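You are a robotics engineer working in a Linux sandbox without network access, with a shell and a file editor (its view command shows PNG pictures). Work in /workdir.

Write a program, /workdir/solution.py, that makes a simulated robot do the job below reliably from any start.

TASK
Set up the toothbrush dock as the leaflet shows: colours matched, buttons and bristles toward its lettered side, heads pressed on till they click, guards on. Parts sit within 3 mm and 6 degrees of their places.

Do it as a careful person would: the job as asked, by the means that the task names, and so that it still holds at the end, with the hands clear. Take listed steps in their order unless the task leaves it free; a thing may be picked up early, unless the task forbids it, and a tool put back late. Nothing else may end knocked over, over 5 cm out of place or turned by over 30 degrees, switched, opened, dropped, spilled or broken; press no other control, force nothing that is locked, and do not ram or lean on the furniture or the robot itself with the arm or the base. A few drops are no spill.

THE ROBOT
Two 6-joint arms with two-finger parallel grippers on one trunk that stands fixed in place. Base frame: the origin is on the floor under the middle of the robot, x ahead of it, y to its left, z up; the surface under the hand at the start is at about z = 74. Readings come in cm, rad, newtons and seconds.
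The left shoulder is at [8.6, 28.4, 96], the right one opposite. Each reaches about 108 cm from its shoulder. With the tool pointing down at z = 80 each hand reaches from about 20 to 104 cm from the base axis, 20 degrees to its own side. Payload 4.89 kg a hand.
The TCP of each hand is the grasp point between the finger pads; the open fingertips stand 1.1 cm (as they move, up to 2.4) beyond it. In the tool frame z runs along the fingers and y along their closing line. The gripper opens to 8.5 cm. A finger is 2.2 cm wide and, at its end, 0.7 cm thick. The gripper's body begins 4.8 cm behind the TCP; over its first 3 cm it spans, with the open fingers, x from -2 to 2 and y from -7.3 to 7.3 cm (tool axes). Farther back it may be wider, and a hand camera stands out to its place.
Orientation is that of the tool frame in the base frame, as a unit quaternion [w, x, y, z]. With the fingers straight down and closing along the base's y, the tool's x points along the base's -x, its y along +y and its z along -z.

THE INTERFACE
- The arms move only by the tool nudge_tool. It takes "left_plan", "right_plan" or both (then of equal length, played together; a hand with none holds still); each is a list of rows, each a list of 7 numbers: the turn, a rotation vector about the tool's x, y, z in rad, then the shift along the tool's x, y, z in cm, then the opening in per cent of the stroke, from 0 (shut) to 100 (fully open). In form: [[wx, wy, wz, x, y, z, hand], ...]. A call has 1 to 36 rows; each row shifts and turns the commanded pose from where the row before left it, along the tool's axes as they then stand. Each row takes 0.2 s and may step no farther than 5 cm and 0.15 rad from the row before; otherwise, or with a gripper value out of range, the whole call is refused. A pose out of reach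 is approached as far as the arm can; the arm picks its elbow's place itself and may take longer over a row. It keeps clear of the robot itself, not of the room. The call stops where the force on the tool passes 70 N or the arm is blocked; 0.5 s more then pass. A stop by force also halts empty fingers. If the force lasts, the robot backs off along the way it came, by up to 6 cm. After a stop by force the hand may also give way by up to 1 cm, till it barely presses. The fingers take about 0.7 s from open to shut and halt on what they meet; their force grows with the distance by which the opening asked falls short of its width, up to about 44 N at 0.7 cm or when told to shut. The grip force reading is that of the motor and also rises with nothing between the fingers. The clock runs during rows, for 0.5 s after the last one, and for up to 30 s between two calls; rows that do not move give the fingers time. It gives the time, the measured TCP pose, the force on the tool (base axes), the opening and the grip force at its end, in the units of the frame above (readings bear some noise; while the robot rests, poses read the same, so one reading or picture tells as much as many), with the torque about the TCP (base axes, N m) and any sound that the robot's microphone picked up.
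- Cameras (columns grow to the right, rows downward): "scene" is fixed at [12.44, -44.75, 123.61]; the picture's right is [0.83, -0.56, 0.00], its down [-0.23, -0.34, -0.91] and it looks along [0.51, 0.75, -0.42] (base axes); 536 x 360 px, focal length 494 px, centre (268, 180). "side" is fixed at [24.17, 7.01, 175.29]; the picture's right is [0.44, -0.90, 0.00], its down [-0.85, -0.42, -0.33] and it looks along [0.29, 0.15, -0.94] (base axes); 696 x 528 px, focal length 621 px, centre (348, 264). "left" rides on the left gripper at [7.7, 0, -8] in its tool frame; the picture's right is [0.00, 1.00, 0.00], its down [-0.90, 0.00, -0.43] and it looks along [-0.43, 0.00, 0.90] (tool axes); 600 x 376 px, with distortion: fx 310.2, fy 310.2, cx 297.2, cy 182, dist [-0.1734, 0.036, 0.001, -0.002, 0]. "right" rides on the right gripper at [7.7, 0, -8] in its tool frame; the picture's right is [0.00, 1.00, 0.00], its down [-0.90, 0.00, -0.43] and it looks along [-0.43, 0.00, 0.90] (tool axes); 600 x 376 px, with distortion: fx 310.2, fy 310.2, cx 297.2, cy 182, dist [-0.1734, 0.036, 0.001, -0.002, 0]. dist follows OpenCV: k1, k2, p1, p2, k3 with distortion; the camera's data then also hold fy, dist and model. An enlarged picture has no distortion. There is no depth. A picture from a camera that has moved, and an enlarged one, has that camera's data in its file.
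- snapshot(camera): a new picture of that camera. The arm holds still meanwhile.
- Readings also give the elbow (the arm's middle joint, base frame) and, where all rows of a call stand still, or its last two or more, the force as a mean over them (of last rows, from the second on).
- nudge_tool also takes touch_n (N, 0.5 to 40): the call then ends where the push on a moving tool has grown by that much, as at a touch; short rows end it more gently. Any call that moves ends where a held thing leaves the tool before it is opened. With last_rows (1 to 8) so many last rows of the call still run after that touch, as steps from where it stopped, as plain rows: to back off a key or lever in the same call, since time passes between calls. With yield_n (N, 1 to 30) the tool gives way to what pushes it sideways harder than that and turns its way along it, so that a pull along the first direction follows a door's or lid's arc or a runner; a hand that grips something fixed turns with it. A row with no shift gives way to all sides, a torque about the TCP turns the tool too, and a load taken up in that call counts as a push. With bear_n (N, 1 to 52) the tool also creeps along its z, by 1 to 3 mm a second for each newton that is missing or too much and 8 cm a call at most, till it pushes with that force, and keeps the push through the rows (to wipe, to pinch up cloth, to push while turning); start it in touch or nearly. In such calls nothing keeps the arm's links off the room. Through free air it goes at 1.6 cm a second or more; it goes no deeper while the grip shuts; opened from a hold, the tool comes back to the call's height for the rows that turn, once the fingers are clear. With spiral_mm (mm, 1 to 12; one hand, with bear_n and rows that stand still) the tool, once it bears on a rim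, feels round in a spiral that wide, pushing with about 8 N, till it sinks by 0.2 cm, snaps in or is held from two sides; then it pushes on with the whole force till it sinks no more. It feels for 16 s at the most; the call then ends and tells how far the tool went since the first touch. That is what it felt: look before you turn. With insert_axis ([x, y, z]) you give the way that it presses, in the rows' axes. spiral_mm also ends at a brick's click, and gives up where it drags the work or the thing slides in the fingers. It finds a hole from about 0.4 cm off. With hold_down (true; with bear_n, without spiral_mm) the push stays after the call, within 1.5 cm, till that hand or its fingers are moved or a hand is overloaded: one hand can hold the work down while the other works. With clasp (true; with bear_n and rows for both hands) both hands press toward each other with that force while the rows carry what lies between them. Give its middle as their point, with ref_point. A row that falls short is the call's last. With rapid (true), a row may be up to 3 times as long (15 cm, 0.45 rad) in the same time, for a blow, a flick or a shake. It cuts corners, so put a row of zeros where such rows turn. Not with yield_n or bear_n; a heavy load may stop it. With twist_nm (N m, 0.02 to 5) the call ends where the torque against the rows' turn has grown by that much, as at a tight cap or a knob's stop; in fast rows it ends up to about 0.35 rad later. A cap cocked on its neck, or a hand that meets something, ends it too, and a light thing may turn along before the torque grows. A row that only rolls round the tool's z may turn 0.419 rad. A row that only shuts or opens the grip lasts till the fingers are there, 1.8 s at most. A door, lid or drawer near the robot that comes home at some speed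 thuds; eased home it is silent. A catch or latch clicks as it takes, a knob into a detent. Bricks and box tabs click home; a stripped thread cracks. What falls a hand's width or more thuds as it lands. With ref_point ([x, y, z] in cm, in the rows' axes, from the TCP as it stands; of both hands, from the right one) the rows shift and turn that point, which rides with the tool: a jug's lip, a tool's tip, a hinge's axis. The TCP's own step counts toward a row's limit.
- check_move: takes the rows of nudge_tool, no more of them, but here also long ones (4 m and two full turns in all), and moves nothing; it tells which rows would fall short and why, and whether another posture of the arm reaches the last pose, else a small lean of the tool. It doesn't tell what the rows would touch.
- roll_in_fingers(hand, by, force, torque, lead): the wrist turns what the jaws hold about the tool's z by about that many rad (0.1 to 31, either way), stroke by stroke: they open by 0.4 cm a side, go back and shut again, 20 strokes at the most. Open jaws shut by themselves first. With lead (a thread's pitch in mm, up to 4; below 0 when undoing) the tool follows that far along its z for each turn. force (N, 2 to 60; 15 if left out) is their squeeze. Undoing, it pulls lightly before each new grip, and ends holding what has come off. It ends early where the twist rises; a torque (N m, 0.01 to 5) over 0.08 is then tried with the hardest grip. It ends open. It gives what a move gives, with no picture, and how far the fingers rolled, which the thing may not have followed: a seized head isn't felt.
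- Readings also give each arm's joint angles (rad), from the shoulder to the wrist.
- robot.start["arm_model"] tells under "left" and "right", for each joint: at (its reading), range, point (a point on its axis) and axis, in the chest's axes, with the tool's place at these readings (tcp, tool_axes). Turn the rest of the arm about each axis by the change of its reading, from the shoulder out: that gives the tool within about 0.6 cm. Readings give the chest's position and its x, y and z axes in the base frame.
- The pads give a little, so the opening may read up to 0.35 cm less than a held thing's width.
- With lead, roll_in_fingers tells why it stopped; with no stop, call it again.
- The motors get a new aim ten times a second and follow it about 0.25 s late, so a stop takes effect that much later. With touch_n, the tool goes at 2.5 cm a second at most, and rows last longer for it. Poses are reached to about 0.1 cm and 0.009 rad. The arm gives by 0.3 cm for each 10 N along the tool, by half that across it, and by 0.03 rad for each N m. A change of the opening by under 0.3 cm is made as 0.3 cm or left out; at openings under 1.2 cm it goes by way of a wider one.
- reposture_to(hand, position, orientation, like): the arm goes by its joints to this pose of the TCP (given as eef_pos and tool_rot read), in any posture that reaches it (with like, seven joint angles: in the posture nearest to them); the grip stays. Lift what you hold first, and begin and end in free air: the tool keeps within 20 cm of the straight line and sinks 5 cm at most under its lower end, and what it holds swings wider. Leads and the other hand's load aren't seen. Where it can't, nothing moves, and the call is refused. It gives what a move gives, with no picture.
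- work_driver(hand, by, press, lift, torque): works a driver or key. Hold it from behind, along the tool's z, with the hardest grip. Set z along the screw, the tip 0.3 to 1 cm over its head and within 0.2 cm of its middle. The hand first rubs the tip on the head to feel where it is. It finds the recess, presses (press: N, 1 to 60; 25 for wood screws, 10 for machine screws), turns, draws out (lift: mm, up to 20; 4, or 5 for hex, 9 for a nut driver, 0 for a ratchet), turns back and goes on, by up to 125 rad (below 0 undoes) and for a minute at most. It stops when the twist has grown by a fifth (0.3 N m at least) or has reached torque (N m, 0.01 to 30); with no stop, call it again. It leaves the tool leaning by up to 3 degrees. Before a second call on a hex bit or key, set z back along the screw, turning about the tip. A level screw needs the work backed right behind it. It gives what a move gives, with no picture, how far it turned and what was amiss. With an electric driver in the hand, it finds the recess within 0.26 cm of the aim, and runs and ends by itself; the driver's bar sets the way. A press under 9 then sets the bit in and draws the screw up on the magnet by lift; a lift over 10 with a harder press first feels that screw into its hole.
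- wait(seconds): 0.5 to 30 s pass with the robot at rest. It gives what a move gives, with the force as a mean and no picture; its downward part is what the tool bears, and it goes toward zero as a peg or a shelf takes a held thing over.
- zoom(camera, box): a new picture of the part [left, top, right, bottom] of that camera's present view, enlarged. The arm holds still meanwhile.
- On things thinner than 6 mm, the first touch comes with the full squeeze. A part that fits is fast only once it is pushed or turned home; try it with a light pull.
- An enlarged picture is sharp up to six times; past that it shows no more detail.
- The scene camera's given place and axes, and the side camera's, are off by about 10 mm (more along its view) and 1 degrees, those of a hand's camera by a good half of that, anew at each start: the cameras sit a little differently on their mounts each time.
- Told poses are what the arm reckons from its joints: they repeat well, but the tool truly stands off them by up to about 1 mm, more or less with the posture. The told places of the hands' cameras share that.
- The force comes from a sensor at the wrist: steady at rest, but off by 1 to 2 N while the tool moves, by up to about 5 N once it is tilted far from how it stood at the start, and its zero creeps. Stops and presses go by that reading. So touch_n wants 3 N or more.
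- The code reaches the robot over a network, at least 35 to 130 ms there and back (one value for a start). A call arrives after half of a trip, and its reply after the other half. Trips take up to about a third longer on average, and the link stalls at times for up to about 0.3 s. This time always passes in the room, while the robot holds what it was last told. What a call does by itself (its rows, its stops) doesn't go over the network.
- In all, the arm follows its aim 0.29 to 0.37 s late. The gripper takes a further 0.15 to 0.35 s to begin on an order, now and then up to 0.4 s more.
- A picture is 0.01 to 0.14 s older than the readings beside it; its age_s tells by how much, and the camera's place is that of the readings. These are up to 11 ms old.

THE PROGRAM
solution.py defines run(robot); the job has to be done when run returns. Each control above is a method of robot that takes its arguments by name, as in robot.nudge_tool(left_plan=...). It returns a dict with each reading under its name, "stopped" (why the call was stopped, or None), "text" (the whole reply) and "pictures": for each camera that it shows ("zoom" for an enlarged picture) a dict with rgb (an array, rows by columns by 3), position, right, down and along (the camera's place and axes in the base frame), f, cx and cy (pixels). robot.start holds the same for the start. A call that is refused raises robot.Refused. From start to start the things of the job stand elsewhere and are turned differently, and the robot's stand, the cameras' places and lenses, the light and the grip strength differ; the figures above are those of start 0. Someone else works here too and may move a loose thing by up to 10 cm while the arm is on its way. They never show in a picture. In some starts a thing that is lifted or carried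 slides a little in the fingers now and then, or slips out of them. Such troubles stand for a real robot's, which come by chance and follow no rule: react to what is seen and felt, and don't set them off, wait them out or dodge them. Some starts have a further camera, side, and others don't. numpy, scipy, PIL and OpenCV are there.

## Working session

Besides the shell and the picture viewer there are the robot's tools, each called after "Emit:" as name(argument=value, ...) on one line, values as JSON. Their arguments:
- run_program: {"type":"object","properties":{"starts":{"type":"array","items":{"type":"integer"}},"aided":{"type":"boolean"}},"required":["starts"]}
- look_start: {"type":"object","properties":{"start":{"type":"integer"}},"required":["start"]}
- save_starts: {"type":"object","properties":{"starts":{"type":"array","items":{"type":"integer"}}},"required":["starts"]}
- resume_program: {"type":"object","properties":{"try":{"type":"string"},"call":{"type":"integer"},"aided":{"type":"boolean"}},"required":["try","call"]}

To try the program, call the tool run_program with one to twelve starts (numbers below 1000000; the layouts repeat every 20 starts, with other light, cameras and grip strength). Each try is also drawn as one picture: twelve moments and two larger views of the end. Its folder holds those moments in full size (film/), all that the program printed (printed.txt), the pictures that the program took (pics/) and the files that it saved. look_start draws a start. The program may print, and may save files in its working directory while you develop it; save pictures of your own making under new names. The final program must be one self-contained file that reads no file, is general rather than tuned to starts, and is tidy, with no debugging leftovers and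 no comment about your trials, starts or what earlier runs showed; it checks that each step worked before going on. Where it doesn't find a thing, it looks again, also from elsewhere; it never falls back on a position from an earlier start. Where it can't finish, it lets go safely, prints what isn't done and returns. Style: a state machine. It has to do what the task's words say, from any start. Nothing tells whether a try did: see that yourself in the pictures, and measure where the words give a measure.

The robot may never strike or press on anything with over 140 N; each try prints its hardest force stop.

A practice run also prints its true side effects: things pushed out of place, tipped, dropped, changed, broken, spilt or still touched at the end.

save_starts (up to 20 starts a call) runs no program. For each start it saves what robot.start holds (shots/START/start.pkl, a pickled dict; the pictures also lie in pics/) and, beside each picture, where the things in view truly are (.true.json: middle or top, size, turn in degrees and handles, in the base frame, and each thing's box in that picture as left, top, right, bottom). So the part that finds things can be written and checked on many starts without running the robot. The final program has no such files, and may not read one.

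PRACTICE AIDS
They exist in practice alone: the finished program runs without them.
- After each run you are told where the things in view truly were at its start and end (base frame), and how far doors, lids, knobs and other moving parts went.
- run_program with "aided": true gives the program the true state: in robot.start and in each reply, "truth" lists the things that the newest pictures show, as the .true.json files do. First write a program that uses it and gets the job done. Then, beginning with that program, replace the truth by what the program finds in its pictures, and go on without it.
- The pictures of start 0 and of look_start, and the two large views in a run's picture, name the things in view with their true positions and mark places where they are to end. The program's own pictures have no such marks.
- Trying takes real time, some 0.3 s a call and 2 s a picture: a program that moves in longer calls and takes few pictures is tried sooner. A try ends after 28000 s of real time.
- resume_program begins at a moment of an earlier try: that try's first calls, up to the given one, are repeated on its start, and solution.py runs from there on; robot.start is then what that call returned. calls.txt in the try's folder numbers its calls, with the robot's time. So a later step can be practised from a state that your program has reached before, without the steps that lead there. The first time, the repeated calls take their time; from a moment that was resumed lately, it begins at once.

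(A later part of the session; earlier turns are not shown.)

```bash
cd /workdir && cat src/f_survey.py src/g_plan.py
```

```text
# -------------------------------------------------------------------------------------- survey

CELL = 0.25
GRID = np.stack(np.meshgrid(np.arange(28, 108, CELL), np.arange(-57, 98, CELL), indexing="ij"), -1)
# Heights on a part's axis at which it is looked for.
SPINES = {"handle": (3.0, 5.0, 7.0, 10.0, 12.0), "ring": (0.6,), "head": (1.0, 2.5, 4.5, 6.0, 7.0),
          "guard": (1.3,)}


def disc(radius):
    reach = np.arange(-int(radius), int(radius) + 1)
    return (np.hypot(reach, reach[:, None]) <= radius).astype(np.uint8)


def opened(image, radius):
    """The image without what is bright and narrower than twice the radius."""
    return cv2.morphologyEx(image, cv2.MORPH_OPEN, disc(radius))


def offset(chart, way):
    """The chart with the value from some way off at each cell."""
    return cv2.warpAffine(chart, np.array([[1, 0, -way[1] / CELL], [0, 1, -way[0] / CELL]]), chart.shape[::-1])


def away_from(places, distance):
    """The cells that lie farther than a distance from all of the places."""
    return np.all([norm(GRID - place[:2], axis=2) > distance for place in places], 0)


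def largest_patch(mask):
    count, labels, stats, _ = cv2.connectedComponentsWithStats(mask.astype(np.uint8))
    return labels == 1 + (stats[1:, cv2.CC_STAT_AREA].argmax() if count > 1 else 0)


def steepest_fall(chart, distances, cells):
    """The distance above zero at which the chart, as a mean over the cells, falls most steeply."""
    cells = cells & (distances > 0)
    steps = (distances[cells] / CELL).astype(int)
    profile = np.bincount(steps, chart[cells]) / np.maximum(np.bincount(steps), 1)
    return (np.argmax(profile[:-4] - profile[4:]) + 2.5) * CELL


def best_poses(charts, poses, least, apart):
    """From one chart of scores for each pose: the best places as (score, pose there), best first."""
    best, which = np.zeros(GRID.shape[:2]), np.zeros(GRID.shape[:2], int)
    for n, chart in enumerate(charts):
        which[chart > best] = n
        best = np.maximum(best, chart)
    while best.max() > least:
        row, column = np.unravel_index(best.argmax(), best.shape)
        yield best[row, column], shift(*GRID[row, column]) @ poses[which[row, column]]
        best[norm(GRID - GRID[row, column], axis=2) < apart] = 0


def free_pixels(view, known=()):
    """1 where neither the hand nor the known things cover the view."""
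    solids = [placed(pose, piece.points) for pose, piece in view.hand()]
    solids += [placed(part.pose, piece.points) for part in known for piece in part.shape]
    free = np.ones(view.raw.shape[:2], np.float32)
    for points in solids:
        corners = cv2.convexHull(view.project(points).round().astype(np.int32))
        cv2.fillConvexPoly(free, corners, 0)
        cv2.polylines(free, [corners], True, 0, int(0.5 * view.scale(points.mean(0))) + 1)
    free[[0, -1]] = free[:, [0, -1]] = 0
    return free


def stands_out(view, colour):
    """How much each pixel looks like a small thing of a colour."""
    if colour != "white":
        return view.tint(colour)
    pale = view.rgb.min(2)
    return ramp(pale / (opened(pale, view.f / 22) + 0.05), 1.08, 1.35) * ramp(view.hsv[1], 0.4, 0.2)


class Survey:
    """Wide views of the table, laid over each other on level planes."""

    def __init__(self, views):
        self.views = views

    def charter(self, layer, known=()):
        """A function that charts a layer of the views at a height, as a mean over those that see it."""
        masks = [free_pixels(view, known)[..., None] for view in self.views]
        stacks = [np.dstack([np.atleast_3d(layer(view)) * mask, mask]) for view, mask in zip(self.views, masks)]

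        def chart(height):
            points = np.dstack([GRID, np.full(GRID.shape[:2], height)])
            total = sum(sample(stack, view.project(points)) for view, stack in zip(self.views, stacks))
            return np.squeeze(total[..., :-1] / (total[..., -1:] + 0.6))

        return chart

    def docks(self):
        """Docks at the places where the four coloured marks may lie on a white ground, best first."""
        height = TABLE + DOCK_HEIGHT
        band = disc(SOCKET_MARK / CELL) - np.pad(disc(1.5 / CELL), 2).astype(np.float32)
        white = cv2.blur(self.charter(lambda view: view.tint("white"))(height), (5, 5))
        marks = {colour: cv2.filter2D(self.charter(lambda view: view.tint("pale " + colour))(height), -1,
                                      band / band.sum()) for colour in COLOURS}
        poses = [shift(z=height) @ turn("z", angle) for angle in range(0, 360, 4)]
        charts = (np.prod([offset(marks[c], placed(pose, SOCKETS[c])) for c in COLOURS], 0).clip(0) ** 0.25
                  * np.min([offset(white, placed(pose, (x, y, 0))) for x in (-3, 3) for y in (-6, 0, 6)], 0)
                  for pose in poses)
        return [Part("dock", None, pose) for _, pose in islice(best_poses(charts, poses, 0.05, 8), 2)]

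    def ground(self, dock):
        """A chart of the table's top in front of the leaflet, and balls that fill the leaflet."""
        table = dock.pose[2, 3] - DOCK_HEIGHT
        wood = self.charter(lambda view: view.tint("wood"))(table) > 0.6
        seen = self.charter(lambda view: np.float32(1))(table)
        vivid = self.charter(lambda view: np.ptp(view.rgb, axis=2))(table) / np.maximum(seen, 0.5)
        x, y = (GRID - dock.pose[:2, 3]).transpose(2, 0, 1)
        for outward, across in ((-x - 4, y), (y - 42, x), (-y - 42, x)):  # the front edge and the two ends
            wood &= outward < steepest_fall(vivid, outward, (abs(across) < 40) & (seen > 0.5))
        top = np.zeros(wood.shape, np.uint8)
        cv2.fillConvexPoly(top, cv2.convexHull(cv2.findNonZero(opened(wood.astype(np.uint8), 2.5 / CELL))), 1)
        paper = self.charter(lambda view: ramp(view.hsv[1], 0.14, 0.08) * ramp(view.hsv[2], 0.4, 0.55), [dock])(table)
        paper = ((paper > 0.5) & (GRID[..., 0] > dock.pose[0, 3] + 5)).astype(np.uint8)
        sheet = largest_patch(opened(cv2.morphologyEx(paper, cv2.MORPH_CLOSE, disc(2 / CELL)) * top, 2 / CELL))
        foot = [GRID[sheet[:, n].argmax(), n] for n in np.flatnonzero(sheet.any(0))[::10]]
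        leaflet = [(x + 2 + 0.4 * z, y, table + z, 2.0) for x, y in foot for z in np.arange(1, 28, 2.5)]
        top[np.maximum.accumulate(sheet)] = 0
        return top, np.array(leaflet).reshape(-1, 4)

    def bare(self, top, table, known):
        """A chart of how far each place on the table lies from any edge or rim."""
        middle = np.r_[GRID[top > 0].mean(0), table]
        plain = self.charter(lambda view: view.clutter(middle), known)(table + TRAY) < 0.3
        return cv2.distanceTransform(plain * cv2.erode(top, disc(2 / CELL), borderValue=0), cv2.DIST_L2, 5) * CELL

    def parts(self, kind, colour, known, table, free):
        """Where a part may stand or lie within the free cells, as (score, part)."""
        tint = colour or {"head": "white", "guard": "yellow"}[kind]
        chart = self.charter(lambda view: stands_out(view, tint), known)

        def level(height):
            soft = cv2.GaussianBlur(chart(table + 0.3 + height), (0, 0), 0.4 / CELL)
            return (soft - opened(soft, 2.5 / CELL)) * free

        poses, charts = [shift(z=table + 0.3)], [np.min([level(height) for height in SPINES[kind]], 0)]
        if len(SPINES[kind]) > 1:
            radius = BALLS[kind][0, 3]
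            low = level(radius)
            for angle in range(0, 180, 6):
                poses.append(shift(z=table + 0.3 + radius) @ turn("z", angle) @ turn("y", 90)
                             @ shift(z=-np.mean(SPINES[kind])))
                along = [offset(low, placed(poses[-1], height * UP)) for height in SPINES[kind]]
                beyond = [offset(low, placed(poses[-1], height * UP)) for height in (-1.5, SPINES[kind][-1] + 2.5)]
                charts.append(0.35 * (np.min(along, 0) + np.mean(along, 0)) - 0.7 * np.max(beyond, 0))
        found = list(islice(best_poses(charts, poses, 0.1, 2.5), 12))
        if len(poses) > 1:  # what seems to stand may lie instead
            found += [(0.9 * score, pose) for score, pose in islice(best_poses(charts[1:], poses[1:], 0.1, 2.5), 6)]
        return [(score, Part(kind, colour, pose)) for score, pose in found]


# ------------------------------------------------------------------------------------ planning

HOVER, MOST_LEAN = 4.2, 60
ASIDES, TILTS = (0, -0.45, 0.45, -0.9, 0.9), (0, -13, 13, -26, 26)
# How each kind is held: the heights on its axis (the later ones only where it lies), how far the fingertips
# reach past, the angle between the ways to close on it, how far the hand may lean while it stands, and how
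# far aside of the fingers' middle it may be.
Hold = namedtuple("Hold", "heights past spacing lean asides")
HOLDS = {"handle": Hold((10.3, 6.5, 3.0), 1.0, 15, 20, (0,)),
         "ring": Hold((0.4,), 0.25, 15, 20, (0, -0.45, 0.45, -0.8, 0.8)),
         "head": Hold((6.5, 1.3), 1.1, 180, 40, (0,)),
         "guard": Hold((1.6,), 0.7, 90, 40, ASIDES)}
Grasp = namedtuple("Grasp", "cost part tool gap rise height")
Goal = namedtuple("Goal", "cost part socket")
# A way to look: from how far, at which angles from the vertical (best first), and how far off the fingers'
# line the target may lie in the picture; beyond 30 degrees it shows between the fingers.
Look = namedtuple("Look", "distance slants sight", defaults=(38,))


def route(start, goal, gap, space, safe, load):
    """Poses to go through from start to goal, or None: up to a clear height (the safe one at best), across and down."""
    ends = clearance([start, goal], gap, space, load)
    best, best_spare = None, -np.inf
    near = norm(start[:3, 3] - goal[:3, 3]) < 16
    for height in [0] * bool(near) + sorted(np.arange(96, 113, 2.0), key=lambda z: (z < safe, abs(z - safe))):
        stops = [start, *[raised(end, height, space.cabinet) for end in (start, goal) if height], goal]
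        poses = np.vstack([between(a, b) for a, b in zip(stops, stops[1:])])
        away = norm(poses[:, None, :3, 3] - np.array([start[:3, 3], goal[:3, 3]]), axis=2)
        wished = np.minimum((ends - 0.2 + 0.1 * away).min(1), 2.5)
        room = clearance(poses, gap, space, load)
        spare = (room - wished).min()
        if spare >= 0:
            return stops[1:]
        if spare > best_spare + 0.3 and (room > np.minimum(wished - 0.5, 0.4)).all():
            best, best_spare = stops[1:], spare
    return best


def viewpoints(target, look, bearings, mount, gap, space, load):
    """Tool poses that show the target clear of the balls, as (cost, bearing, pose), best first."""
    options, balls, (distance, slants, most) = [], space.balls, look
    for bearing, slant, farther in product(bearings, slants, (0, 4, 9)):
        lean = slant - np.clip(slant, 15, most)
        eye = placed(frame(target) @ turn("z", bearing) @ turn("y", slant), (0, 0, distance + farther))
        pose = turn("z", bearing) @ turn("y", lean) @ DOWN
        pose[:3, 3] = eye - placed(pose, mount[:3, 3])
        sight, offsets = unit(eye - target), balls[:, :3] - target
        along = offsets @ sight
        blocked = (along > 2) & (norm(offsets - along[:, None] * sight, axis=1) < balls[:, 3] + 1.2)
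        options.append((farther / 6 + abs(slant - slants[0]) / 15 + 3 * blocked.any(), bearing, pose))
    poses = np.array([pose for _, _, pose in options])
    room, roll = clearance(poses, gap, space, load), posture(poses)[1]
    return sorted(((cost + abs(r) / 3 + 2 * ramp(free, 3, 1), bearing, pose)
                   for (cost, bearing, pose), free, r in zip(options, room, roll) if free > 1),
                  key=lambda option: option[0])


def strain(tools):
    """The cost of the hand's lean and roll at each tool pose; infinite where it is out of reach."""
    reached, roll, _ = posture(tools)
    lean = np.degrees(np.arccos(np.clip(-tools[:, 2, 2], -1, 1)))
    return np.where(reached & (lean < MOST_LEAN + 4), lean / 12 + (lean / 25) ** 2 + abs(roll) / 4, np.inf)


def awkwardness(tools, gap, space, rise):
    """The cost of working at each tool pose, coming from above; infinite where it can't be done."""
    room = np.min([clearance(shift(z=height) @ tools, gap, space) for height in (0, rise / 2, rise)], 0)
    return np.where(room > 0.1, strain(tools) + 4 * ramp(room, 1.5, 0.1) ** 2, np.inf)


def righting(part, space):
    """The cost of leaning the hand over the top of a lying part, as is needed to stand it up."""
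    place = frame(placed(part.pose, HOLDS[part.kind].heights[0] * UP) + 2.2 * UP)
    tools = np.array([place @ turn("z", part.bearing + side) @ turn("y", lean) @ DOWN @ shift(z=-0.8)
                      for side, lean in ((0, 35), (180, -55))])
    return awkwardness(tools, 3.5, space, 5).min()


def footprint(tool, width, gap):
    """Rows of places that the two fingertips pass over while they close."""
    sides = np.linspace(width / 2 + 0.3, gap / 2 + 1.0, 6)
    return placed(tool, np.dstack(np.meshgrid(np.linspace(-1.2, 1.2, 9), np.r_[sides, -sides], fingertip(gap))))


def grasps(part, space, roughness, failed, hemmed_in=False):
    """The ways to take a part, cheapest first.

    Roughness tells how uneven the ground is at places; tool poses like the failed ones cost more. The hand
    leans about its closing line. Only for a part that is hemmed in may that line tilt, or run from end to end.
    """
    hold, axis, floor = HOLDS[part.kind], part.pose[:3, 2], part.floor
    space = space._replace(balls=space.balls[space.balls[:, 2:].sum(1) > floor + 0.7], floor=floor)
    if part.lying:
        bearings = part.bearing + np.arange(0, 360, 180 if part.kind in STANDS and not hemmed_in else 90)
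    else:
        bearings = heading(part.pose) + np.arange(0, 360, hold.spacing)
    most = hold.lean if axis[2] > 0.7 else MOST_LEAN
    leans = [lean for lean in range(-most, most + 1, 5) if abs(lean) < 10 or lean % 10 == 0 or most == MOST_LEAN]
    ways, tilts = list(product(leans, ASIDES if hemmed_in else hold.asides)), TILTS if hemmed_in else (0,)
    holds = np.array([turn("y", lean) @ DOWN @ shift(aside, 0, hold.past) for lean, aside in ways])
    options = []
    for height, bearing, tilt, margin in product(hold.heights[:None if part.lying else 1], bearings, tilts, (1.6, 0.9)):
        place = frame(placed(part.pose, height * UP)) @ turn("z", bearing) @ turn("x", tilt)
        middle, width = part.at(inv(place) @ part.pose).span(height)
        skew = min(abs(axis @ place[:3, 1]), norm(np.cross(axis, place[:3, 1]))) * (part.kind in STANDS)
        if width > STROKE - 0.7 or width * skew > 0.85:
            continue
        gap, rise = min(width + margin, STROKE), max(part.points[:, 2].max() + 1.5 + hold.past - place[2, 3], 5)
        tools = place @ shift(y=middle) @ holds @ shift(z=-fingertip(width))
        tips = block((-1.1, 1.1), (-gap / 2 - 0.75, gap / 2 + 0.75), (fingertip(width) + 0.02,))
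        lowest = (tools[:, 2, :3] @ tips.T).min(1) + tools[:, 2, 3]
        tools[:, 2, 3] += np.maximum(floor + 0.15 - lowest, 0)
        costs = (awkwardness(tools, gap, space, rise) + 1.6 - margin + abs(tilt) / 2 + 40 * skew
                 + 3 * (height != hold.heights[0]))
        for n in np.flatnonzero(costs < np.inf):
            cost = costs[n] + 2.5 * ways[n][1] ** 2
            for tool in failed:
                change = inv(tool) @ tools[n]
                cost += 6 * ramp(abs(change[1, 1]), 0.7, 1) * ramp(norm(change[:3, 3]), 3, 0)
            if part.kind == "handle" and tools[n, :3, 0] @ part.pose[:3, 0] < 0.65:
                cost += 2  # the button would be out of sight
            if lowest[n] < floor + 1.6:
                rough = roughness(footprint(tools[n], width, gap))
                cost += 25 * rough.mean() + 8 * np.median(rough, 1).max()  # worst of all is a rim across the way
            options.append(Grasp(cost, part, tools[n], gap, rise, height))
    if not options and not hemmed_in and part.kind != "ring":
        return grasps(part, space, roughness, failed, hemmed_in=True)
    return sorted(options, key=lambda grasp: grasp.cost)
```

```bash
cd /workdir && cat src/h_bench.py
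```

```text
# --------------------------------------------------------------------------------------- bench

# The turns about its own axis that leave a part the same.
SYMMETRY = {"handle": 360, "ring": 15, "head": 360, "guard": 180}


def sort_of(kind, socket):
    """The kind and colour of the part that belongs at a socket."""
    return kind, socket if kind in COLOURED else None


def apart(one, other):
    """The level distance between two parts."""
    return norm((one.middle - other.middle)[:2])


def sits(part, seat, shifted, angle):
    """Whether a part lies within this distance and angle of its seat."""
    error = inv(seat.pose) @ part.pose
    turned = 0 if part.kind == "ring" else heading(error)
    if part.kind == "guard":
        turned = wrapped(2 * turned) / 2
    return norm(part.middle - seat.middle) < shifted and abs(turned) < angle and error[2, 2] > np.cos(np.radians(angle))


class Bench:
    """What is known of the table and of the things on it."""

    def __init__(self):
        self.dock, self.table, self.wall, self.cabinet = None, TABLE, -np.inf, 74.0
        self.done, self.tried = set(), set()  # places (kind, socket) that are filled, or perhaps filled
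        self.loose = {}  # the parts that are found, with the views of them
        self.held = None  # the part in the fingers, with its pose in the tool frame
        self.guesses = defaultdict(list)  # for each kind and colour, (score, part) where it is yet to be looked for
        self.stands, self.failed = [], []  # holders and pegs; tool poses at which a grasp went wrong
        self.bare, self.leaflet = None, np.zeros((0, 4))

    @property
    def floor(self):
        return self.table + TRAY

    @property
    def missing(self):
        return [place for place in product(STEPS, COLOURS) if place not in self.done]

    @property
    def step(self):
        return self.missing[0][0] if self.missing else None

    @property
    def wanted(self):
        """How many parts of each kind and colour have yet to be found."""
        needed = Counter(sort_of(*place) for place in self.missing)
        return needed - Counter((part.kind, part.colour) for part in [*self.loose, self.held] if part)

    @property
    def fitted(self):
        return [self.seat(*place) for place in sorted(self.done)]

    @property
    def dock_body(self):
        return Part("dock body", None, self.dock.pose)

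    def seat(self, kind, socket):
        pose = self.dock.pose @ frame(SOCKETS[socket] - SOCKET_DEPTH * UP) @ SEATS[kind]
        return Part(*sort_of(kind, socket), pose)

    def settle(self, place):
        self.tried.discard(place)
        self.done.add(place)

    def doubt(self, places):
        self.tried |= places
        self.done -= places

    def chart(self, survey):
        """Takes from a survey where the parts may be and where the table is bare."""
        top, self.leaflet = survey.ground(self.dock_body)
        self.wall = GRID[top > 0, 1].min()
        for part in self.loose:
            self.guess(part)
        self.loose, known = {}, [self.dock_body, *self.fitted]
        deck = (abs((GRID - self.dock.pose[:2, 3]) @ self.dock.pose[:2, :2]) < np.max(DOCK_SIZE, 1)[:2]).all(2)
        deck &= away_from(placed(self.dock.pose, list(SOCKETS.values())), SOCKET_MARK + 0.5)
        for (kind, colour), count in self.wanted.items():
            free = cv2.erode(top, disc(2 / CELL))
            if kind not in COLOURED:
                free *= away_from([part.pose[:3, 3] for part in known + self.stands
                                   if part.kind in ("handle", "holder")], 4)
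            found = survey.parts(kind, colour, known, self.table, free)
            if kind not in STANDS:
                found += survey.parts(kind, colour, self.fitted, self.table + DOCK_HEIGHT, deck)
            for score, part in found:
                self.guess(part, score)
            known += [part for _, part in self.guesses[kind, colour][:count]]
        self.bare = survey.bare(top, self.table, known)

    def perches(self, kind, colour):
        """Groups of guesses for a part on or right by the dock: standing, lying, and leaning on its edge."""
        part, radius = Part(kind, colour, np.eye(4)), BALLS[kind][0, 3]
        length, (_, half_width), (_, half_length) = part.points[:, 2].max(), *DOCK_SIZE[:2]
        edges = [turn("z", side) @ shift(half_width, y) for side in (0, 180) for y in range(-10, 11, 5)]
        edges += [turn("z", side) @ shift(half_length, y) for side in (90, 270) for y in (-2, 2)]
        spots = [edge @ spot for edge in edges for spot in (shift(-2), shift(2, 0, -DOCK_HEIGHT))]
        groups = [[spot @ shift(y=y) @ turn("z", angle) for spot in spots for y in (-1.2, 1.2) for angle in (0, 45)]]
        if kind in STANDS:
            groups.append([spot @ shift(z=radius) @ turn("z", angle) @ turn("y", 90) @ shift(z=-length / 2)
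                           for spot in spots for angle in range(0, 360, 10)])
            props = [shift(DOCK_HEIGHT / np.tan(slope) + radius * np.tan(slope / 2), 0,
                           radius * np.cos(slope) - DOCK_HEIGHT) @ turn("y", np.degrees(slope) - 90)
                     for slope in np.arcsin(DOCK_HEIGHT / length) + np.radians(range(-5, 46, 10))]
            groups.append([edge @ turn("z", swing) @ prop @ end for edge, swing, prop, end in
                           product(edges, range(-60, 61, 10), props, (np.eye(4), shift(z=length) @ turn("x", 180)))])
        return [[part.at(self.dock.pose @ pose) for pose in group] for group in groups]

    def open_side(self, part):
        """The bearing from which the dock hides nothing of a part that is close to it; else None."""
        x, y, _ = placed(inv(self.dock.pose), part.middle)
        return heading(self.dock.pose) + 180 * (x < 0) if abs(x) < 8 and abs(y) < 13 else None

    def guess(self, part, score=1.0):
        """Notes a place to look for a part at, unless a better guess lies there."""
        guesses = self.guesses[part.kind, part.colour]
        near = [entry for entry in guesses if apart(part, entry[1]) < 2 and part.lying == entry[1].lying]
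        if all(score >= other for other, _ in near):
            guesses[:] = sorted([entry for entry in guesses if entry not in near] + [(score, part)],
                                key=lambda entry: -entry[0])[:16]

    def add(self, part, views):
        """Takes note of a loose part, unless it is known already."""
        if all(norm(part.middle - other.middle) > 1.2 for other in self.loose):
            self.loose[part] = views
            if part.kind in STANDS and part.upright and abs(part.floor - self.floor) < 0.3:
                stand = Part(STANDS[part.kind], None, frame(part.pose[:3, 3]))
                self.stands = [other for other in self.stands if apart(stand, other) > 2] + [stand]
        if not self.wanted[part.kind, part.colour]:
            self.guesses[part.kind, part.colour].clear()
            self.tried = {place for place in self.tried if sort_of(*place) != (part.kind, part.colour)}

    def neighbours(self, part):
        """The known things that may hide a part."""
        things = [*self.fitted, *self.loose]
        return [self.dock_body] + [other for other in things + self.stands if apart(part, other) < 20
                                   and (other.kind != part.kind or apart(part, other) > 1.2)]

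    def space(self, *spared):
        """All that is in the hand's way, but for what stands at the places of the spared parts."""
        guessed = [part for key, count in self.wanted.items() for _, part in self.guesses[key][:count]]
        unchecked = [self.seat(*place) for place in self.tried]
        balls = [PARKED_BALLS, self.leaflet, *[balls_of(thing.kind, thing.pose) for thing in [self.dock, *self.stands]]]
        for parts, doubt in (([*self.fitted, *unchecked, *self.loose], 0), (guessed, 1)):
            balls += [balls_of(part.kind, part.pose) + (0, 0, 0, doubt) for part in parts
                      if all(apart(part, other) > 1.2 for other in spared)]
        return Space(np.vstack(balls), self.table, self.wall, self.cabinet)

    def roughness(self, part):
        """A function that tells how likely a rim or the like is at places round a loose part."""
        views = self.loose[part]
        layers = [np.where(free_pixels(view, [part]), view.clutter(part.middle), 0.1).astype(np.float32)
                  for view in views]

        def rough(places):
            points = places * (1, 1, 0) + (part.floor + 0.6) * UP
            return np.min([sample(layer, view.project(points)) for view, layer in zip(views, layers)], 0)

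        return rough

    def socket_goals(self, part):
        """The places in the dock that a part may take. It has to stand upright before it goes there."""
        sockets = [socket for kind, socket in self.missing if part.pose[2, 2] > 0.9
                   and sort_of(kind, socket) == (part.kind, part.colour) and (kind, socket) not in self.tried]
        return [Goal(0, part.at(self.seat(part.kind, socket).pose @ turn("z", angle)), socket)
                for socket in sockets for angle in range(0, 360, SYMMETRY[part.kind])]

    def rest_goals(self, part):
        """Places on the bare table to put a part down on, upright if it can be, for a better grasp."""
        places, bare = GRID[::12, ::12].reshape(-1, 2), self.bare[::12, ::12].ravel()
        space = self.space(part)
        room = (norm(places[:, None] - space.balls[:, :2], axis=2) - space.balls[:, 3]).min(1)
        costs = (3 * ramp(bare, 7, 2.5) + 4 * ramp(room, 14, 3) + abs(norm(places - SHOULDER[:2], axis=1) - 62) / 8
                 + norm(places - part.middle[:2], axis=1) / 25)
        spots = [n for n in np.argsort(costs) if bare[n] > 2.5 and room[n] > 3][:16]
        attitudes = [(0, turn("z", heading(self.dock.pose)))]
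        if part.pose[2, 2] < -0.7:
            attitudes += [(10, turn(axis, angle)) for axis in "xy" for angle in (90, -90)]
        levelled = turn("z", part.bearing) @ turn("y", (90 - part.tilt) * part.lying) @ turn("z", -part.bearing)
        attitudes.append((25 - 20 * part.pose[2, 2], levelled @ frame(rotation=part.pose[:3, :3])))
        goals = []
        for n, (cost, attitude), angle in product(spots, attitudes, range(-180, 180, 30)):
            rest = part.at(turn("z", angle) @ attitude)
            fall = 0.7 * (part.kind == "ring" or rest.lying)  # the fingertips may reach past it
            rest.pose = frame([*places[n] - rest.middle[:2], self.table + fall - rest.floor]) @ rest.pose
            ends = sample(self.bare, (balls_of(rest.kind, rest.pose)[None, :, 1::-1] - GRID[0, 0, ::-1]) / CELL)
            later = min(righting(rest, space), 30) + 10 * ramp(ends.min(), 2.5, 0) if rest.lying else 0
            goals.append(Goal(20 + cost + later + costs[n] + abs(angle) / 120, rest, None))
        return goals

    def best_goal(self, goals, held, gap, taken=(), limit=np.inf):
        """The cheapest of the goals for a part that lies thus in the tool frame; None if all cost over the limit."""
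        if not goals:
            return None
        tools = np.array([goal.part.pose for goal in goals]) @ inv(held.pose)
        least, best, spaces = strain(tools) + [goal.cost for goal in goals], None, {}
        for n in np.argsort(least):
            cost, part, socket = goals[n]
            if least[n] >= limit:
                break
            if socket and tools[n, 2, 0] > 0.25:
                continue  # the camera would not see past the held part
            if socket not in spaces:
                spaces[socket] = self.space(*taken, *([part] if socket else []))
            cost += awkwardness(tools[n:n + 1], gap, spaces[socket], HOVER + 1)[0]
            if cost < limit:
                best, limit = Goal(cost, part, socket), cost
        return best

    def best_grasp(self):
        """The cheapest way to bring a loose part nearer to its place, or None."""
        options = {part: grasps(part, self.space(part), self.roughness(part), self.failed) for part in self.loose}
        for find_goals in (self.socket_goals, self.rest_goals):
            best, limit = None, np.inf
            for part, ways in options.items():
                goals = find_goals(part) if ways else []
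                for grasp in ways:
                    held = part.at(inv(grasp.tool) @ part.pose)
                    goal = self.best_goal(goals, held, grasp.gap, [part], limit - grasp.cost)
                    if goal:
                        limit = grasp.cost + goal.cost
                        best = grasp._replace(cost=limit)
            if best:
                return best
        return None
```

```bash
cd /workdir && cat src/i_job.py
```

```text
# ----------------------------------------------------------------------------------------- job

SURVEY_HEIGHT = 108
SURVEY_PLACES = ((47, -5), (47, 15), (47, 35), (47, 55), (63, 55), (63, 35), (63, 15), (63, -5))
SURVEY_CHANGES = ((0, 0, 180), (-3, 10, 140), (-3, -8, 220))  # shift and bearing, from survey to survey
CALIBRATION_VIEWS = ((180, 30), (90, 55), (90, 5), (-90, 5), (-90, 55), (180, 55), (30, 30))
DOCK_TOP = block((-5, 5), (-14, 14), (0, 0))
# A part that touches no higher than this above its seat has found its way on.
ENTERED = {"handle": 1.2, "ring": 0.45, "head": 1.65, "guard": 0.7}
MOST_TROUBLES, MOST_PICKS = 18, 44


def around(points, margin):
    return block(*np.c_[points.min(0) - margin, points.max(0) + margin])


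def unseen_side(part, views):
    """Bearings from which a part has yet to be seen to know which way it faces; or None."""
    if part.lying:
        sides, within = [part.pose[:3, 2], -part.pose[:3, 2]], 40
    else:
        sides, within = [part.pose[:3, 0]] if part.kind == "handle" else [], 45
    seen = np.array([unit((view.camera[:3, 3] - part.middle)[:2]) for view in views])
    for side in sides:
        if (seen @ unit(side[:2])).max() < np.cos(np.radians(within)):
            return bearing_of(side) + np.r_[-30:31:15]
    return None


class Job:
    """The state machine. Each state does one thing, checks it and gives the next state."""

    def __init__(self, robot):
        self.robot, self.arm, self.bench = robot, Arm(robot), Bench()
        self.eye = Eye(robot, self.arm)
        self.calibrated, self.dock_searched, self.overview, self.counts = False, False, None, Counter()
        self.grasp, self.goal, self.faults = None, None, []

    def run(self):
        """A state that fails leads to the recovery; from there on, each failure leads nearer to the end."""
        state = self.start
        endings = {self.recover: self.give_up, self.give_up: self.let_down, self.let_down: self.finish,
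                   self.finish: None}
        while state:
            try:
                state = state()
            except (Trouble, self.robot.Refused, ValueError, cv2.error) as trouble:
                print(f"{state.__name__}: {trouble}")
                self.counts["troubles"] += 1
                state = endings.get(state, self.recover)

    # Moving and looking

    @property
    def held(self):
        return self.bench.held

    @property
    def load(self):
        return balls_of(self.held.kind, self.held.pose) if self.held else None

    def go(self, goal, *spared, **caution):
        """Goes to a pose over the top of things; the caution applies to the last stretch."""
        tool, bench = self.arm.aim, self.bench
        below = tool[2, 3] - self.held.at(tool @ self.held.pose).floor if self.held else 0
        safe = bench.table + (25 if bench.step in ("head", "guard") else 21) + max(below, 2.4)
        stops = route(tool, goal, self.arm.gap, bench.space(*spared), safe, self.load)
        if not stops:
            raise OutOfReach("there is no clear way")
        for goals, options in ((stops[:-1], {}), (stops[-1:], caution)) if caution else ((stops, {}),):
            self.arm.move(*goals, step=3 if self.held else 4, **options)

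    def look_from(self, points, look, bearings):
        """The view of some points from the best of the bearings, with its bearing; or None."""
        options = viewpoints((points.min(0) + points.max(0)) / 2, look, bearings, self.eye.mount, self.arm.gap,
                             self.bench.space(), self.load)
        for _, bearing, pose in options[:3]:
            try:
                self.go(pose)
                return self.eye.picture(points, self.held), bearing
            except OutOfReach:
                self.arm.withdraw(SURVEY_HEIGHT, self.bench.cabinet)
        return None

    def look_twice(self, points, look, bearing=None):
        """Two views of some points from different sides; the first from about the bearing, if it can be."""
        first = bearing is not None and self.look_from(points, look, bearing + np.r_[0, -15, 15])
        if bearing is None:
            bearing = SURVEY_CHANGES[(self.counts["surveys"] - 1) % len(SURVEY_CHANGES)][2]
        first = (first or self.look_from(points, look, bearing + np.r_[-40:41:20])
                 or self.look_from(points, look, bearing + np.r_[60:301:20]))
        if not first:
            return []
        view, bearing = first
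        second = (self.look_from(points, look, bearing + np.r_[60:121:20, -120:-59:20])
                  or self.look_from(points, look, bearing + np.r_[30, -30, 150, -150]))
        return [view, second[0]] if second else [view]

    def inspect(self, guess, reach, heights, bearing=None):
        """Looks closely for a part about the guess. Gives the part and the views of it, or None."""
        look, margin = Look(21, (35, 25, 45, 55)), 2.3
        if guess.kind in STANDS and guess.lying:
            look, margin = Look(28, (30, 20, 40), 17), 3.0
        elif guess.kind == "handle":
            look, margin = Look(27, (45, 38, 55)), 1.2
        points = around(guess.points, margin)
        views, others = self.look_twice(points, look, bearing), self.bench.neighbours(guess)
        for _ in range(4):
            match = views and recognise(guess, views, reach, heights, others)
            if not match or not match.sure:
                return None
            part = match.part
            if part.colour and colour_seen(part, views, others) != part.colour:
                return None
            bearings = unseen_side(part, views)
            seen = bearings is not None and self.look_from(points, look._replace(slants=(50, 40)), bearings)
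            if not seen or part.lying and mostly_hidden(part, seen[0], others):
                break
            views.append(seen[0])
        return part, views

    def verify(self, guess):
        """Inspects a guess for a loose part."""
        return self.inspect(guess, 1.3, (-0.3, 0, 0.3), self.bench.open_side(guess))

    def measure_held(self, view, points, trusted):
        """Finds how the part lies in the fingers. Gives whether it does, and whether it seemed to have moved.

        What lies behind the part can pass for its edge, so a change has to show against a second background.
        """
        view.held = None
        match, moved = in_fingers(self.held, self.grasp.height, [view], trusted)
        doubted = not trusted and (moved or match.edges < 0.5)
        if doubted:
            start = self.arm.aim
            self.arm.move(shift(z=5) @ start, step=1.5)
            second = self.eye.picture(points + 5 * UP)
            second.told = view.told
            self.arm.move(start, step=1.5, touch_n=8)
            match, moved = in_fingers(self.held, self.grasp.height, [view, second])
        view.held = self.held.at(inv(view.tool) @ match.part.pose)
        if moved and match.good:
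            self.bench.held = view.held
        return match.good, doubted

    def measure_seat(self, view):
        """Finds the seat for the held part from what it is to go on."""
        kind, socket = self.held.kind, self.goal.socket
        base = self.bench.dock if kind == "handle" else self.bench.seat("head" if kind == "guard" else "handle", socket)
        others = [part for part in self.bench.fitted if apart(part, self.goal.part) > 1]
        if kind == "head":
            base.kind = "ringed handle"
        play = SLIDING * (1, 1, 1, 1, 1, 1e-3 if kind in ("ring", "head") else 0.02)
        above = self.goal.part.floor - (3 if kind in ("ring", "head") else 5.3)
        match = locate([base], [view], 0.7, (0,), play, others=others, above=above)
        if not match.good:
            raise Trouble(f"the {base} is not where it was")
        return match.part.pose @ inv(base.pose) @ self.goal.part.pose

    def line_up(self, aside):
        """Brings the held part right over its seat. Gives the tool's height once it is seated, or None."""
        trusted = False
        for _ in range(4):
            base = self.goal.part.pose[:3, 3] + [(0, 0, -1.5), (0, 0, 2.4)]
            points = np.vstack([around(placed(self.arm.pose, self.held.points), 0.8), around(base, 1.8)])
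            view = self.eye.picture(points, self.held)
            found, doubted = self.measure_held(view, points, trusted)
            if not found:
                return None
            trusted, pose = trusted or doubted, view.tool @ view.held.pose
            seat = self.measure_seat(view)
            wanted = frame(HOVER * UP + aside * unit(view.tool[:3, 0] * (1, 1, 0))) @ seat
            error = untwist(inv(wanted) @ pose)
            if norm(error[:2]) < 0.07 and norm(error[3:]) < 0.025:
                break
            self.arm.move(wanted @ inv(pose) @ self.arm.aim, step=1, touch_n=8)
        return (seat @ inv(view.held.pose))[2, 3]

    def examine(self, place):
        """Looks at a place in the dock and notes it as done if its part sits there. Gives what was found."""
        seat = self.bench.seat(*place)
        tall = seat.kind == "handle"
        found = self.inspect(seat, 0.6, (0, 0.7, 1.4, 2.1), heading(seat.pose) if tall else None)
        if found and sits(found[0], seat, 0.27, min((2 if tall else 3.5) + self.counts[place], 5.5)):
            self.bench.settle(place)
        return found

    def touch_down(self):
        """Lowers the held part till it touches. Gives how high above the table that seems to be."""
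        def height():
            return self.held.at(self.arm.pose @ self.held.pose).floor - self.bench.table

        self.arm.lower(height() + 2.5)
        return height()

    def dock_at(self, guess):
        """The dock as two closer views show it about the guess, or None."""
        views = self.look_twice(placed(guess.pose, DOCK_TOP), Look(36, (25, 15, 35)))
        level = shift(z=self.bench.table + DOCK_HEIGHT - guess.pose[2, 3]) @ guess.pose
        guesses = [guess.at(level @ turn("z", angle)) for angle in range(-10, 11, 2)]
        fitted = [self.bench.seat(*place) for place in self.bench.done | self.bench.tried]
        fitted = [part.at(level @ inv(self.bench.dock.pose) @ part.pose) for part in fitted]
        for reach in (1.2, 3.5) if views else ():
            match = locate(guesses, views, reach, (0,), SLIDING, others=fitted)
            if match.edges > 0.63:
                return match.part
        return None

    def let_go(self):
        """Opens the fingers and draws them up clear of the part."""
        part = self.held.at(self.arm.pose @ self.held.pose)
        self.arm.grip(self.grasp.gap)
        self.bench.held = None
        rise = max(part.points[:, 2].max() + 4 - self.arm.aim[2, 3], 4)
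        self.arm.move(shift(z=rise) @ self.arm.aim, step=1.2)
        return part

    # States

    def start(self):
        self.arm.park_other()
        return self.survey

    def survey(self):
        """Looks over the whole table, each time from other places."""
        dx, dy, bearing = SURVEY_CHANGES[self.counts["surveys"] % len(SURVEY_CHANGES)]
        self.counts["surveys"] += 1
        self.arm.withdraw(SURVEY_HEIGHT, self.bench.cabinet)
        views = []
        for x, y in SURVEY_PLACES:
            self.arm.move(shift(x + dx, y + dy, SURVEY_HEIGHT) @ turn("z", bearing) @ DOWN, step=4)
            views.append(self.eye.picture(held=self.held))
        self.overview, self.dock_searched = Survey(views), False
        return self.find_dock if self.calibrated else self.calibrate

    def calibrate(self):
        """Looks at the dock from all round, to learn its place and how the camera sits on the hand."""
        bench = self.bench
        self.eye.balance(self.overview.views)
        bench.dock = next(iter(self.overview.docks()), None)
        if not bench.dock:
            raise Trouble("the dock is not in sight")
        bench.chart(self.overview)
        looks = [self.look_from(placed(bench.dock.pose, DOCK_TOP), Look(27, (slant,)), bearing + np.r_[0, -20, 20])
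                 for bearing, slant in CALIBRATION_VIEWS]
        views = [seen[0] for seen in looks if seen]
        bench.guesses.clear()
        if self.eye.calibrate(bench.dock, views) > 0.035:
            self.eye.error = np.eye(4)
            raise Trouble("the views of the dock do not agree")
        self.calibrated = True
        bench.table, bench.cabinet = bench.dock.pose[2, 3] - DOCK_HEIGHT, bench.dock.pose[0, 3] + 21
        bench.chart(self.overview)
        return self.take_stock

    def find_dock(self):
        """Finds the dock where it was last seen, or else where the survey suggests."""
        dock = next(filter(None, map(self.dock_at, [self.bench.dock, *self.overview.docks()])), None)
        if not dock:
            raise Trouble("the dock is not found")
        self.bench.dock = dock
        self.bench.chart(self.overview)
        return self.carry if self.held else self.check

    def measure_dock(self):
        """Measures the dock anew, before a part on it is judged a second time."""
        dock = self.dock_at(self.bench.dock)
        if not dock:
            raise Trouble("the dock is not where it was")
        self.bench.dock = dock
        return self.check

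    def take_stock(self):
        """Looks closely at the places where the parts for the present step may be."""
        bench = self.bench
        if not bench.step:
            return self.review
        for key in [key for key in bench.wanted if key[0] == bench.step]:
            guesses = bench.guesses[key]
            while guesses and bench.wanted[key]:
                found = self.verify(guesses[0][1])
                del guesses[0]
                if found:
                    bench.add(*found)
        if not bench.loose and self.dock_searched:
            raise Trouble(f"no {bench.step} is found")
        return self.choose if bench.loose else self.search_dock

    def search_dock(self):
        """Looks on and round the dock from both sides, since the survey shows little of what has fallen there."""
        bench, self.dock_searched = self.bench, True
        points = around(bench.dock_body.points, 4)
        looks = [self.look_from(points, Look(30, (45, 35, 55), 20), heading(bench.dock.pose) + side + np.r_[0, -20, 20])
                 for side in (-30, 30, 150, 210)]
        views = [seen[0] for seen in looks if seen]
        for key in [key for key in bench.wanted if key[0] == bench.step and views]:
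            for guesses in bench.perches(*key):
                match = locate(guesses, views, 2.6, (0,), LOOSE, others=[bench.dock_body, *bench.fitted])
                if match.evidence > 0:
                    bench.guess(match.part, match.evidence / 300)
        return self.take_stock

    def choose(self):
        """Picks the next part and the way to grasp it."""
        self.counts["picks"] += 1
        if self.counts["picks"] > MOST_PICKS:
            return self.give_up
        self.grasp = self.bench.best_grasp()
        return self.approach if self.grasp else self.reconsider

    def reconsider(self):
        """Looks at what is only guessed to be near the loose parts: it may be all that keeps the hand from them."""
        bench = self.bench
        for guesses in list(bench.guesses.values()):
            guesses[:] = [(score, guess) for score, guess in guesses
                          if all(apart(guess, part) > 10 for part in bench.loose) or self.verify(guess)]
        self.grasp = bench.best_grasp()
        if not self.grasp:
            raise Trouble(f"no {bench.step} can be grasped")
        return self.approach

    def approach(self):
        """Comes over the chosen part and makes sure that it is still there."""
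        _, part, tool, gap, rise, _ = self.grasp
        self.bench.failed.append(tool)  # till the part is held
        self.arm.grip(gap)
        self.go(shift(z=rise) @ tool, part, touch_n=8)
        view = self.eye.picture(around(part.points, 1.5))
        above = part.floor + 2.5 if part.kind == "handle" and part.upright else -np.inf
        play = SLIDING * (1, 1, 1, 1, 1, 1e-3 if part.kind == "ring" else 0.05)
        match = locate([part], [view], 0.5, (0,), play, others=self.bench.neighbours(part), above=above)
        if not match.good:
            del self.bench.loose[part]
            raise Trouble(f"the {part} is not where it was")
        tool = frame(match.part.middle - part.middle) @ tool
        part.pose = match.part.pose
        self.arm.move(shift(z=rise) @ tool @ inv(view.tool) @ self.arm.aim, step=1)
        return self.pick

    def pick(self):
        """Grasps and lifts the part, if the fingers get down to it and close to its width."""
        _, part, tool, gap, rise, height = self.grasp
        if self.arm.lower(rise, step=0.5) and self.arm.pose[2, 3] > tool[2, 3] + 0.3:
            self.arm.move(shift(z=rise) @ self.arm.aim, step=1)
            return self.choose
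        self.arm.grip(0)
        held = squared(part.at(inv(self.eye.picture().tool) @ part.pose), height)
        if abs(self.arm.gap - held.span(height)[1]) > 0.35:
            self.arm.grip(gap)
            raise Trouble(f"the fingers did not close on the {part}")
        self.bench.held, self.goal = held, None
        del self.bench.loose[part], self.bench.failed[-1]
        self.arm.move(shift(z=3) @ self.arm.aim, step=0.5)
        self.arm.move(shift(z=rise - 3) @ self.arm.aim, step=1.5)
        self.counts["misses"] = 0
        return self.carry

    def carry(self):
        """Takes the held part over its place, or else over a bare spot where it can be grasped anew."""
        bench, held, (_, part, tool, gap, _, _) = self.bench, self.held, self.grasp
        self.goal = self.counts["misses"] < 2 and bench.best_goal(bench.socket_goals(part), held, gap)
        self.goal = self.goal or bench.best_goal(bench.rest_goals(held.at(tool @ held.pose)), held, gap)
        if not self.goal:
            raise Trouble(f"there is no place for the {held}")
        self.go(shift(z=HOVER) @ self.goal.part.pose @ inv(held.pose), touch_n=8)
        return self.insert if self.goal.socket else self.put_down

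    def insert(self):
        """Lowers the part onto its seat, by sight and then by touch; tries a little aside if it does not enter."""
        kind = self.held.kind
        for aside in (0, 0, 0.15, -0.15, 0.3, -0.3):
            seated, start = self.line_up(aside), self.arm.aim
            if seated is None:
                break
            touched = self.arm.lower(self.arm.pose[2, 3] - seated + 1.5, touch=8 if kind == "head" else 4)
            if touched and self.arm.pose[2, 3] - seated < ENTERED[kind]:
                return self.press if kind == "head" else self.release
            self.arm.move(start, step=1)
        self.counts["misses"] += 2
        return self.carry

    def press(self):
        """Presses a head on till it clicks."""
        if self.arm.press(55):
            self.bench.settle(("head", self.goal.socket))
            self.let_go()
            return self.take_stock
        self.counts["misses"] += 1
        self.arm.move(shift(z=HOVER) @ self.arm.aim, step=0.5)
        return self.carry

    def release(self):
        """Leaves the part on its seat and looks whether it sits right."""
        place = self.held.kind, self.goal.socket
        self.bench.tried.add(place)
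        self.counts[place] += 1
        self.let_go()
        self.examine(place)
        return self.take_stock if place in self.bench.done else self.measure_dock

    def put_down(self):
        """Sets the part on the table, to be grasped anew; if something is in the way there, tries elsewhere."""
        start = self.arm.aim
        if self.touch_down() > 1.4 and self.counts["misses"] < 4:
            self.counts["misses"] = max(self.counts["misses"], 2) + 1
            self.bench.bare *= away_from([self.goal.part.middle], 6)
            self.arm.move(start, step=1)
            return self.carry
        part = self.let_go()
        self.bench.guess(part.at(shift(z=self.bench.table - part.floor) @ part.pose))
        return self.take_stock

    def check(self):
        """Looks at the parts whose place in the dock is in doubt; those that sit badly count as loose again."""
        for place in sorted(self.bench.tried):
            found = self.examine(place)
            if found and place not in self.bench.done:
                self.bench.tried.discard(place)
                self.bench.add(*found)
        return self.take_stock

    def review(self):
        """Looks over the finished brushes, since work on one part may have moved another."""
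        bench, self.faults = self.bench, []
        self.counts["reviews"] += 1
        for socket in COLOURS:
            seats = [bench.seat(kind, socket) for kind in STEPS]
            upper = placed(seats[0].pose, block((-1.5, 1.5), (-1.5, 1.5), (7.5, 22.7)))
            views = self.look_twice(upper, Look(26, (50, 42, 58)), heading(bench.dock.pose))
            for seat in seats if views else []:
                others = [part for part in bench.fitted if part.kind != seat.kind or apart(part, seat) > 1]
                play = LEVEL * (1, 1, 1, 1, 1, 1e-3 if seat.kind in ("ring", "head") else 1)
                match = locate([seat], views, 0.4, (0,), play, others=others, above=bench.dock.pose[2, 3])
                if match.edges < 0.3 or not sits(match.part, seat, 0.3, 6):
                    self.faults.append((seat.kind, socket))
        if self.counts["reviews"] == 1 and any(kind == "guard" for kind, _ in self.faults):
            bench.doubt({place for place in self.faults if place[0] == "guard"})
            return self.check
        return self.finish

    def recover(self):
        """Takes note of what the hand still holds, and begins again with a look round."""
        bench, self.arm.aim = self.bench, self.arm.pose
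        if self.held:
            self.arm.grip(0)
        if self.held and self.arm.gap < 0.3:
            doubtful = {place for place in bench.done if place[0] == self.held.kind != "head"}
            if self.goal and self.goal.socket:
                doubtful.add((self.held.kind, self.goal.socket))
            bench.doubt(doubtful)
            bench.held = None
        if not self.held and self.arm.opening == 0:
            self.arm.grip(3)
        return self.survey if self.counts["troubles"] < MOST_TROUBLES else self.give_up

    def give_up(self):
        """Takes whatever the hand holds over a bare spot."""
        if self.held:
            bench, part = self.bench, self.held.at(self.arm.pose @ self.held.pose)
            self.arm.withdraw(SURVEY_HEIGHT, bench.cabinet)
            goal = bench.best_goal(bench.rest_goals(part), self.held, self.grasp.gap)
            if goal:
                self.go(shift(z=HOVER) @ goal.part.pose @ inv(self.held.pose), touch_n=8)
        return self.let_down

    def let_down(self):
        if self.held:
            self.touch_down()
            self.let_go()
        return self.finish

    def finish(self):
        """Tells what is not done and takes the hand clear."""
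        for kind, socket in sorted({*self.bench.missing, *self.faults}):
            print(f"Not done: the {kind} at the {socket} socket is not in its place.")
        self.arm.withdraw(SURVEY_HEIGHT + 4, self.bench.cabinet)
        return None


def run(robot):
    Job(robot).run()
```

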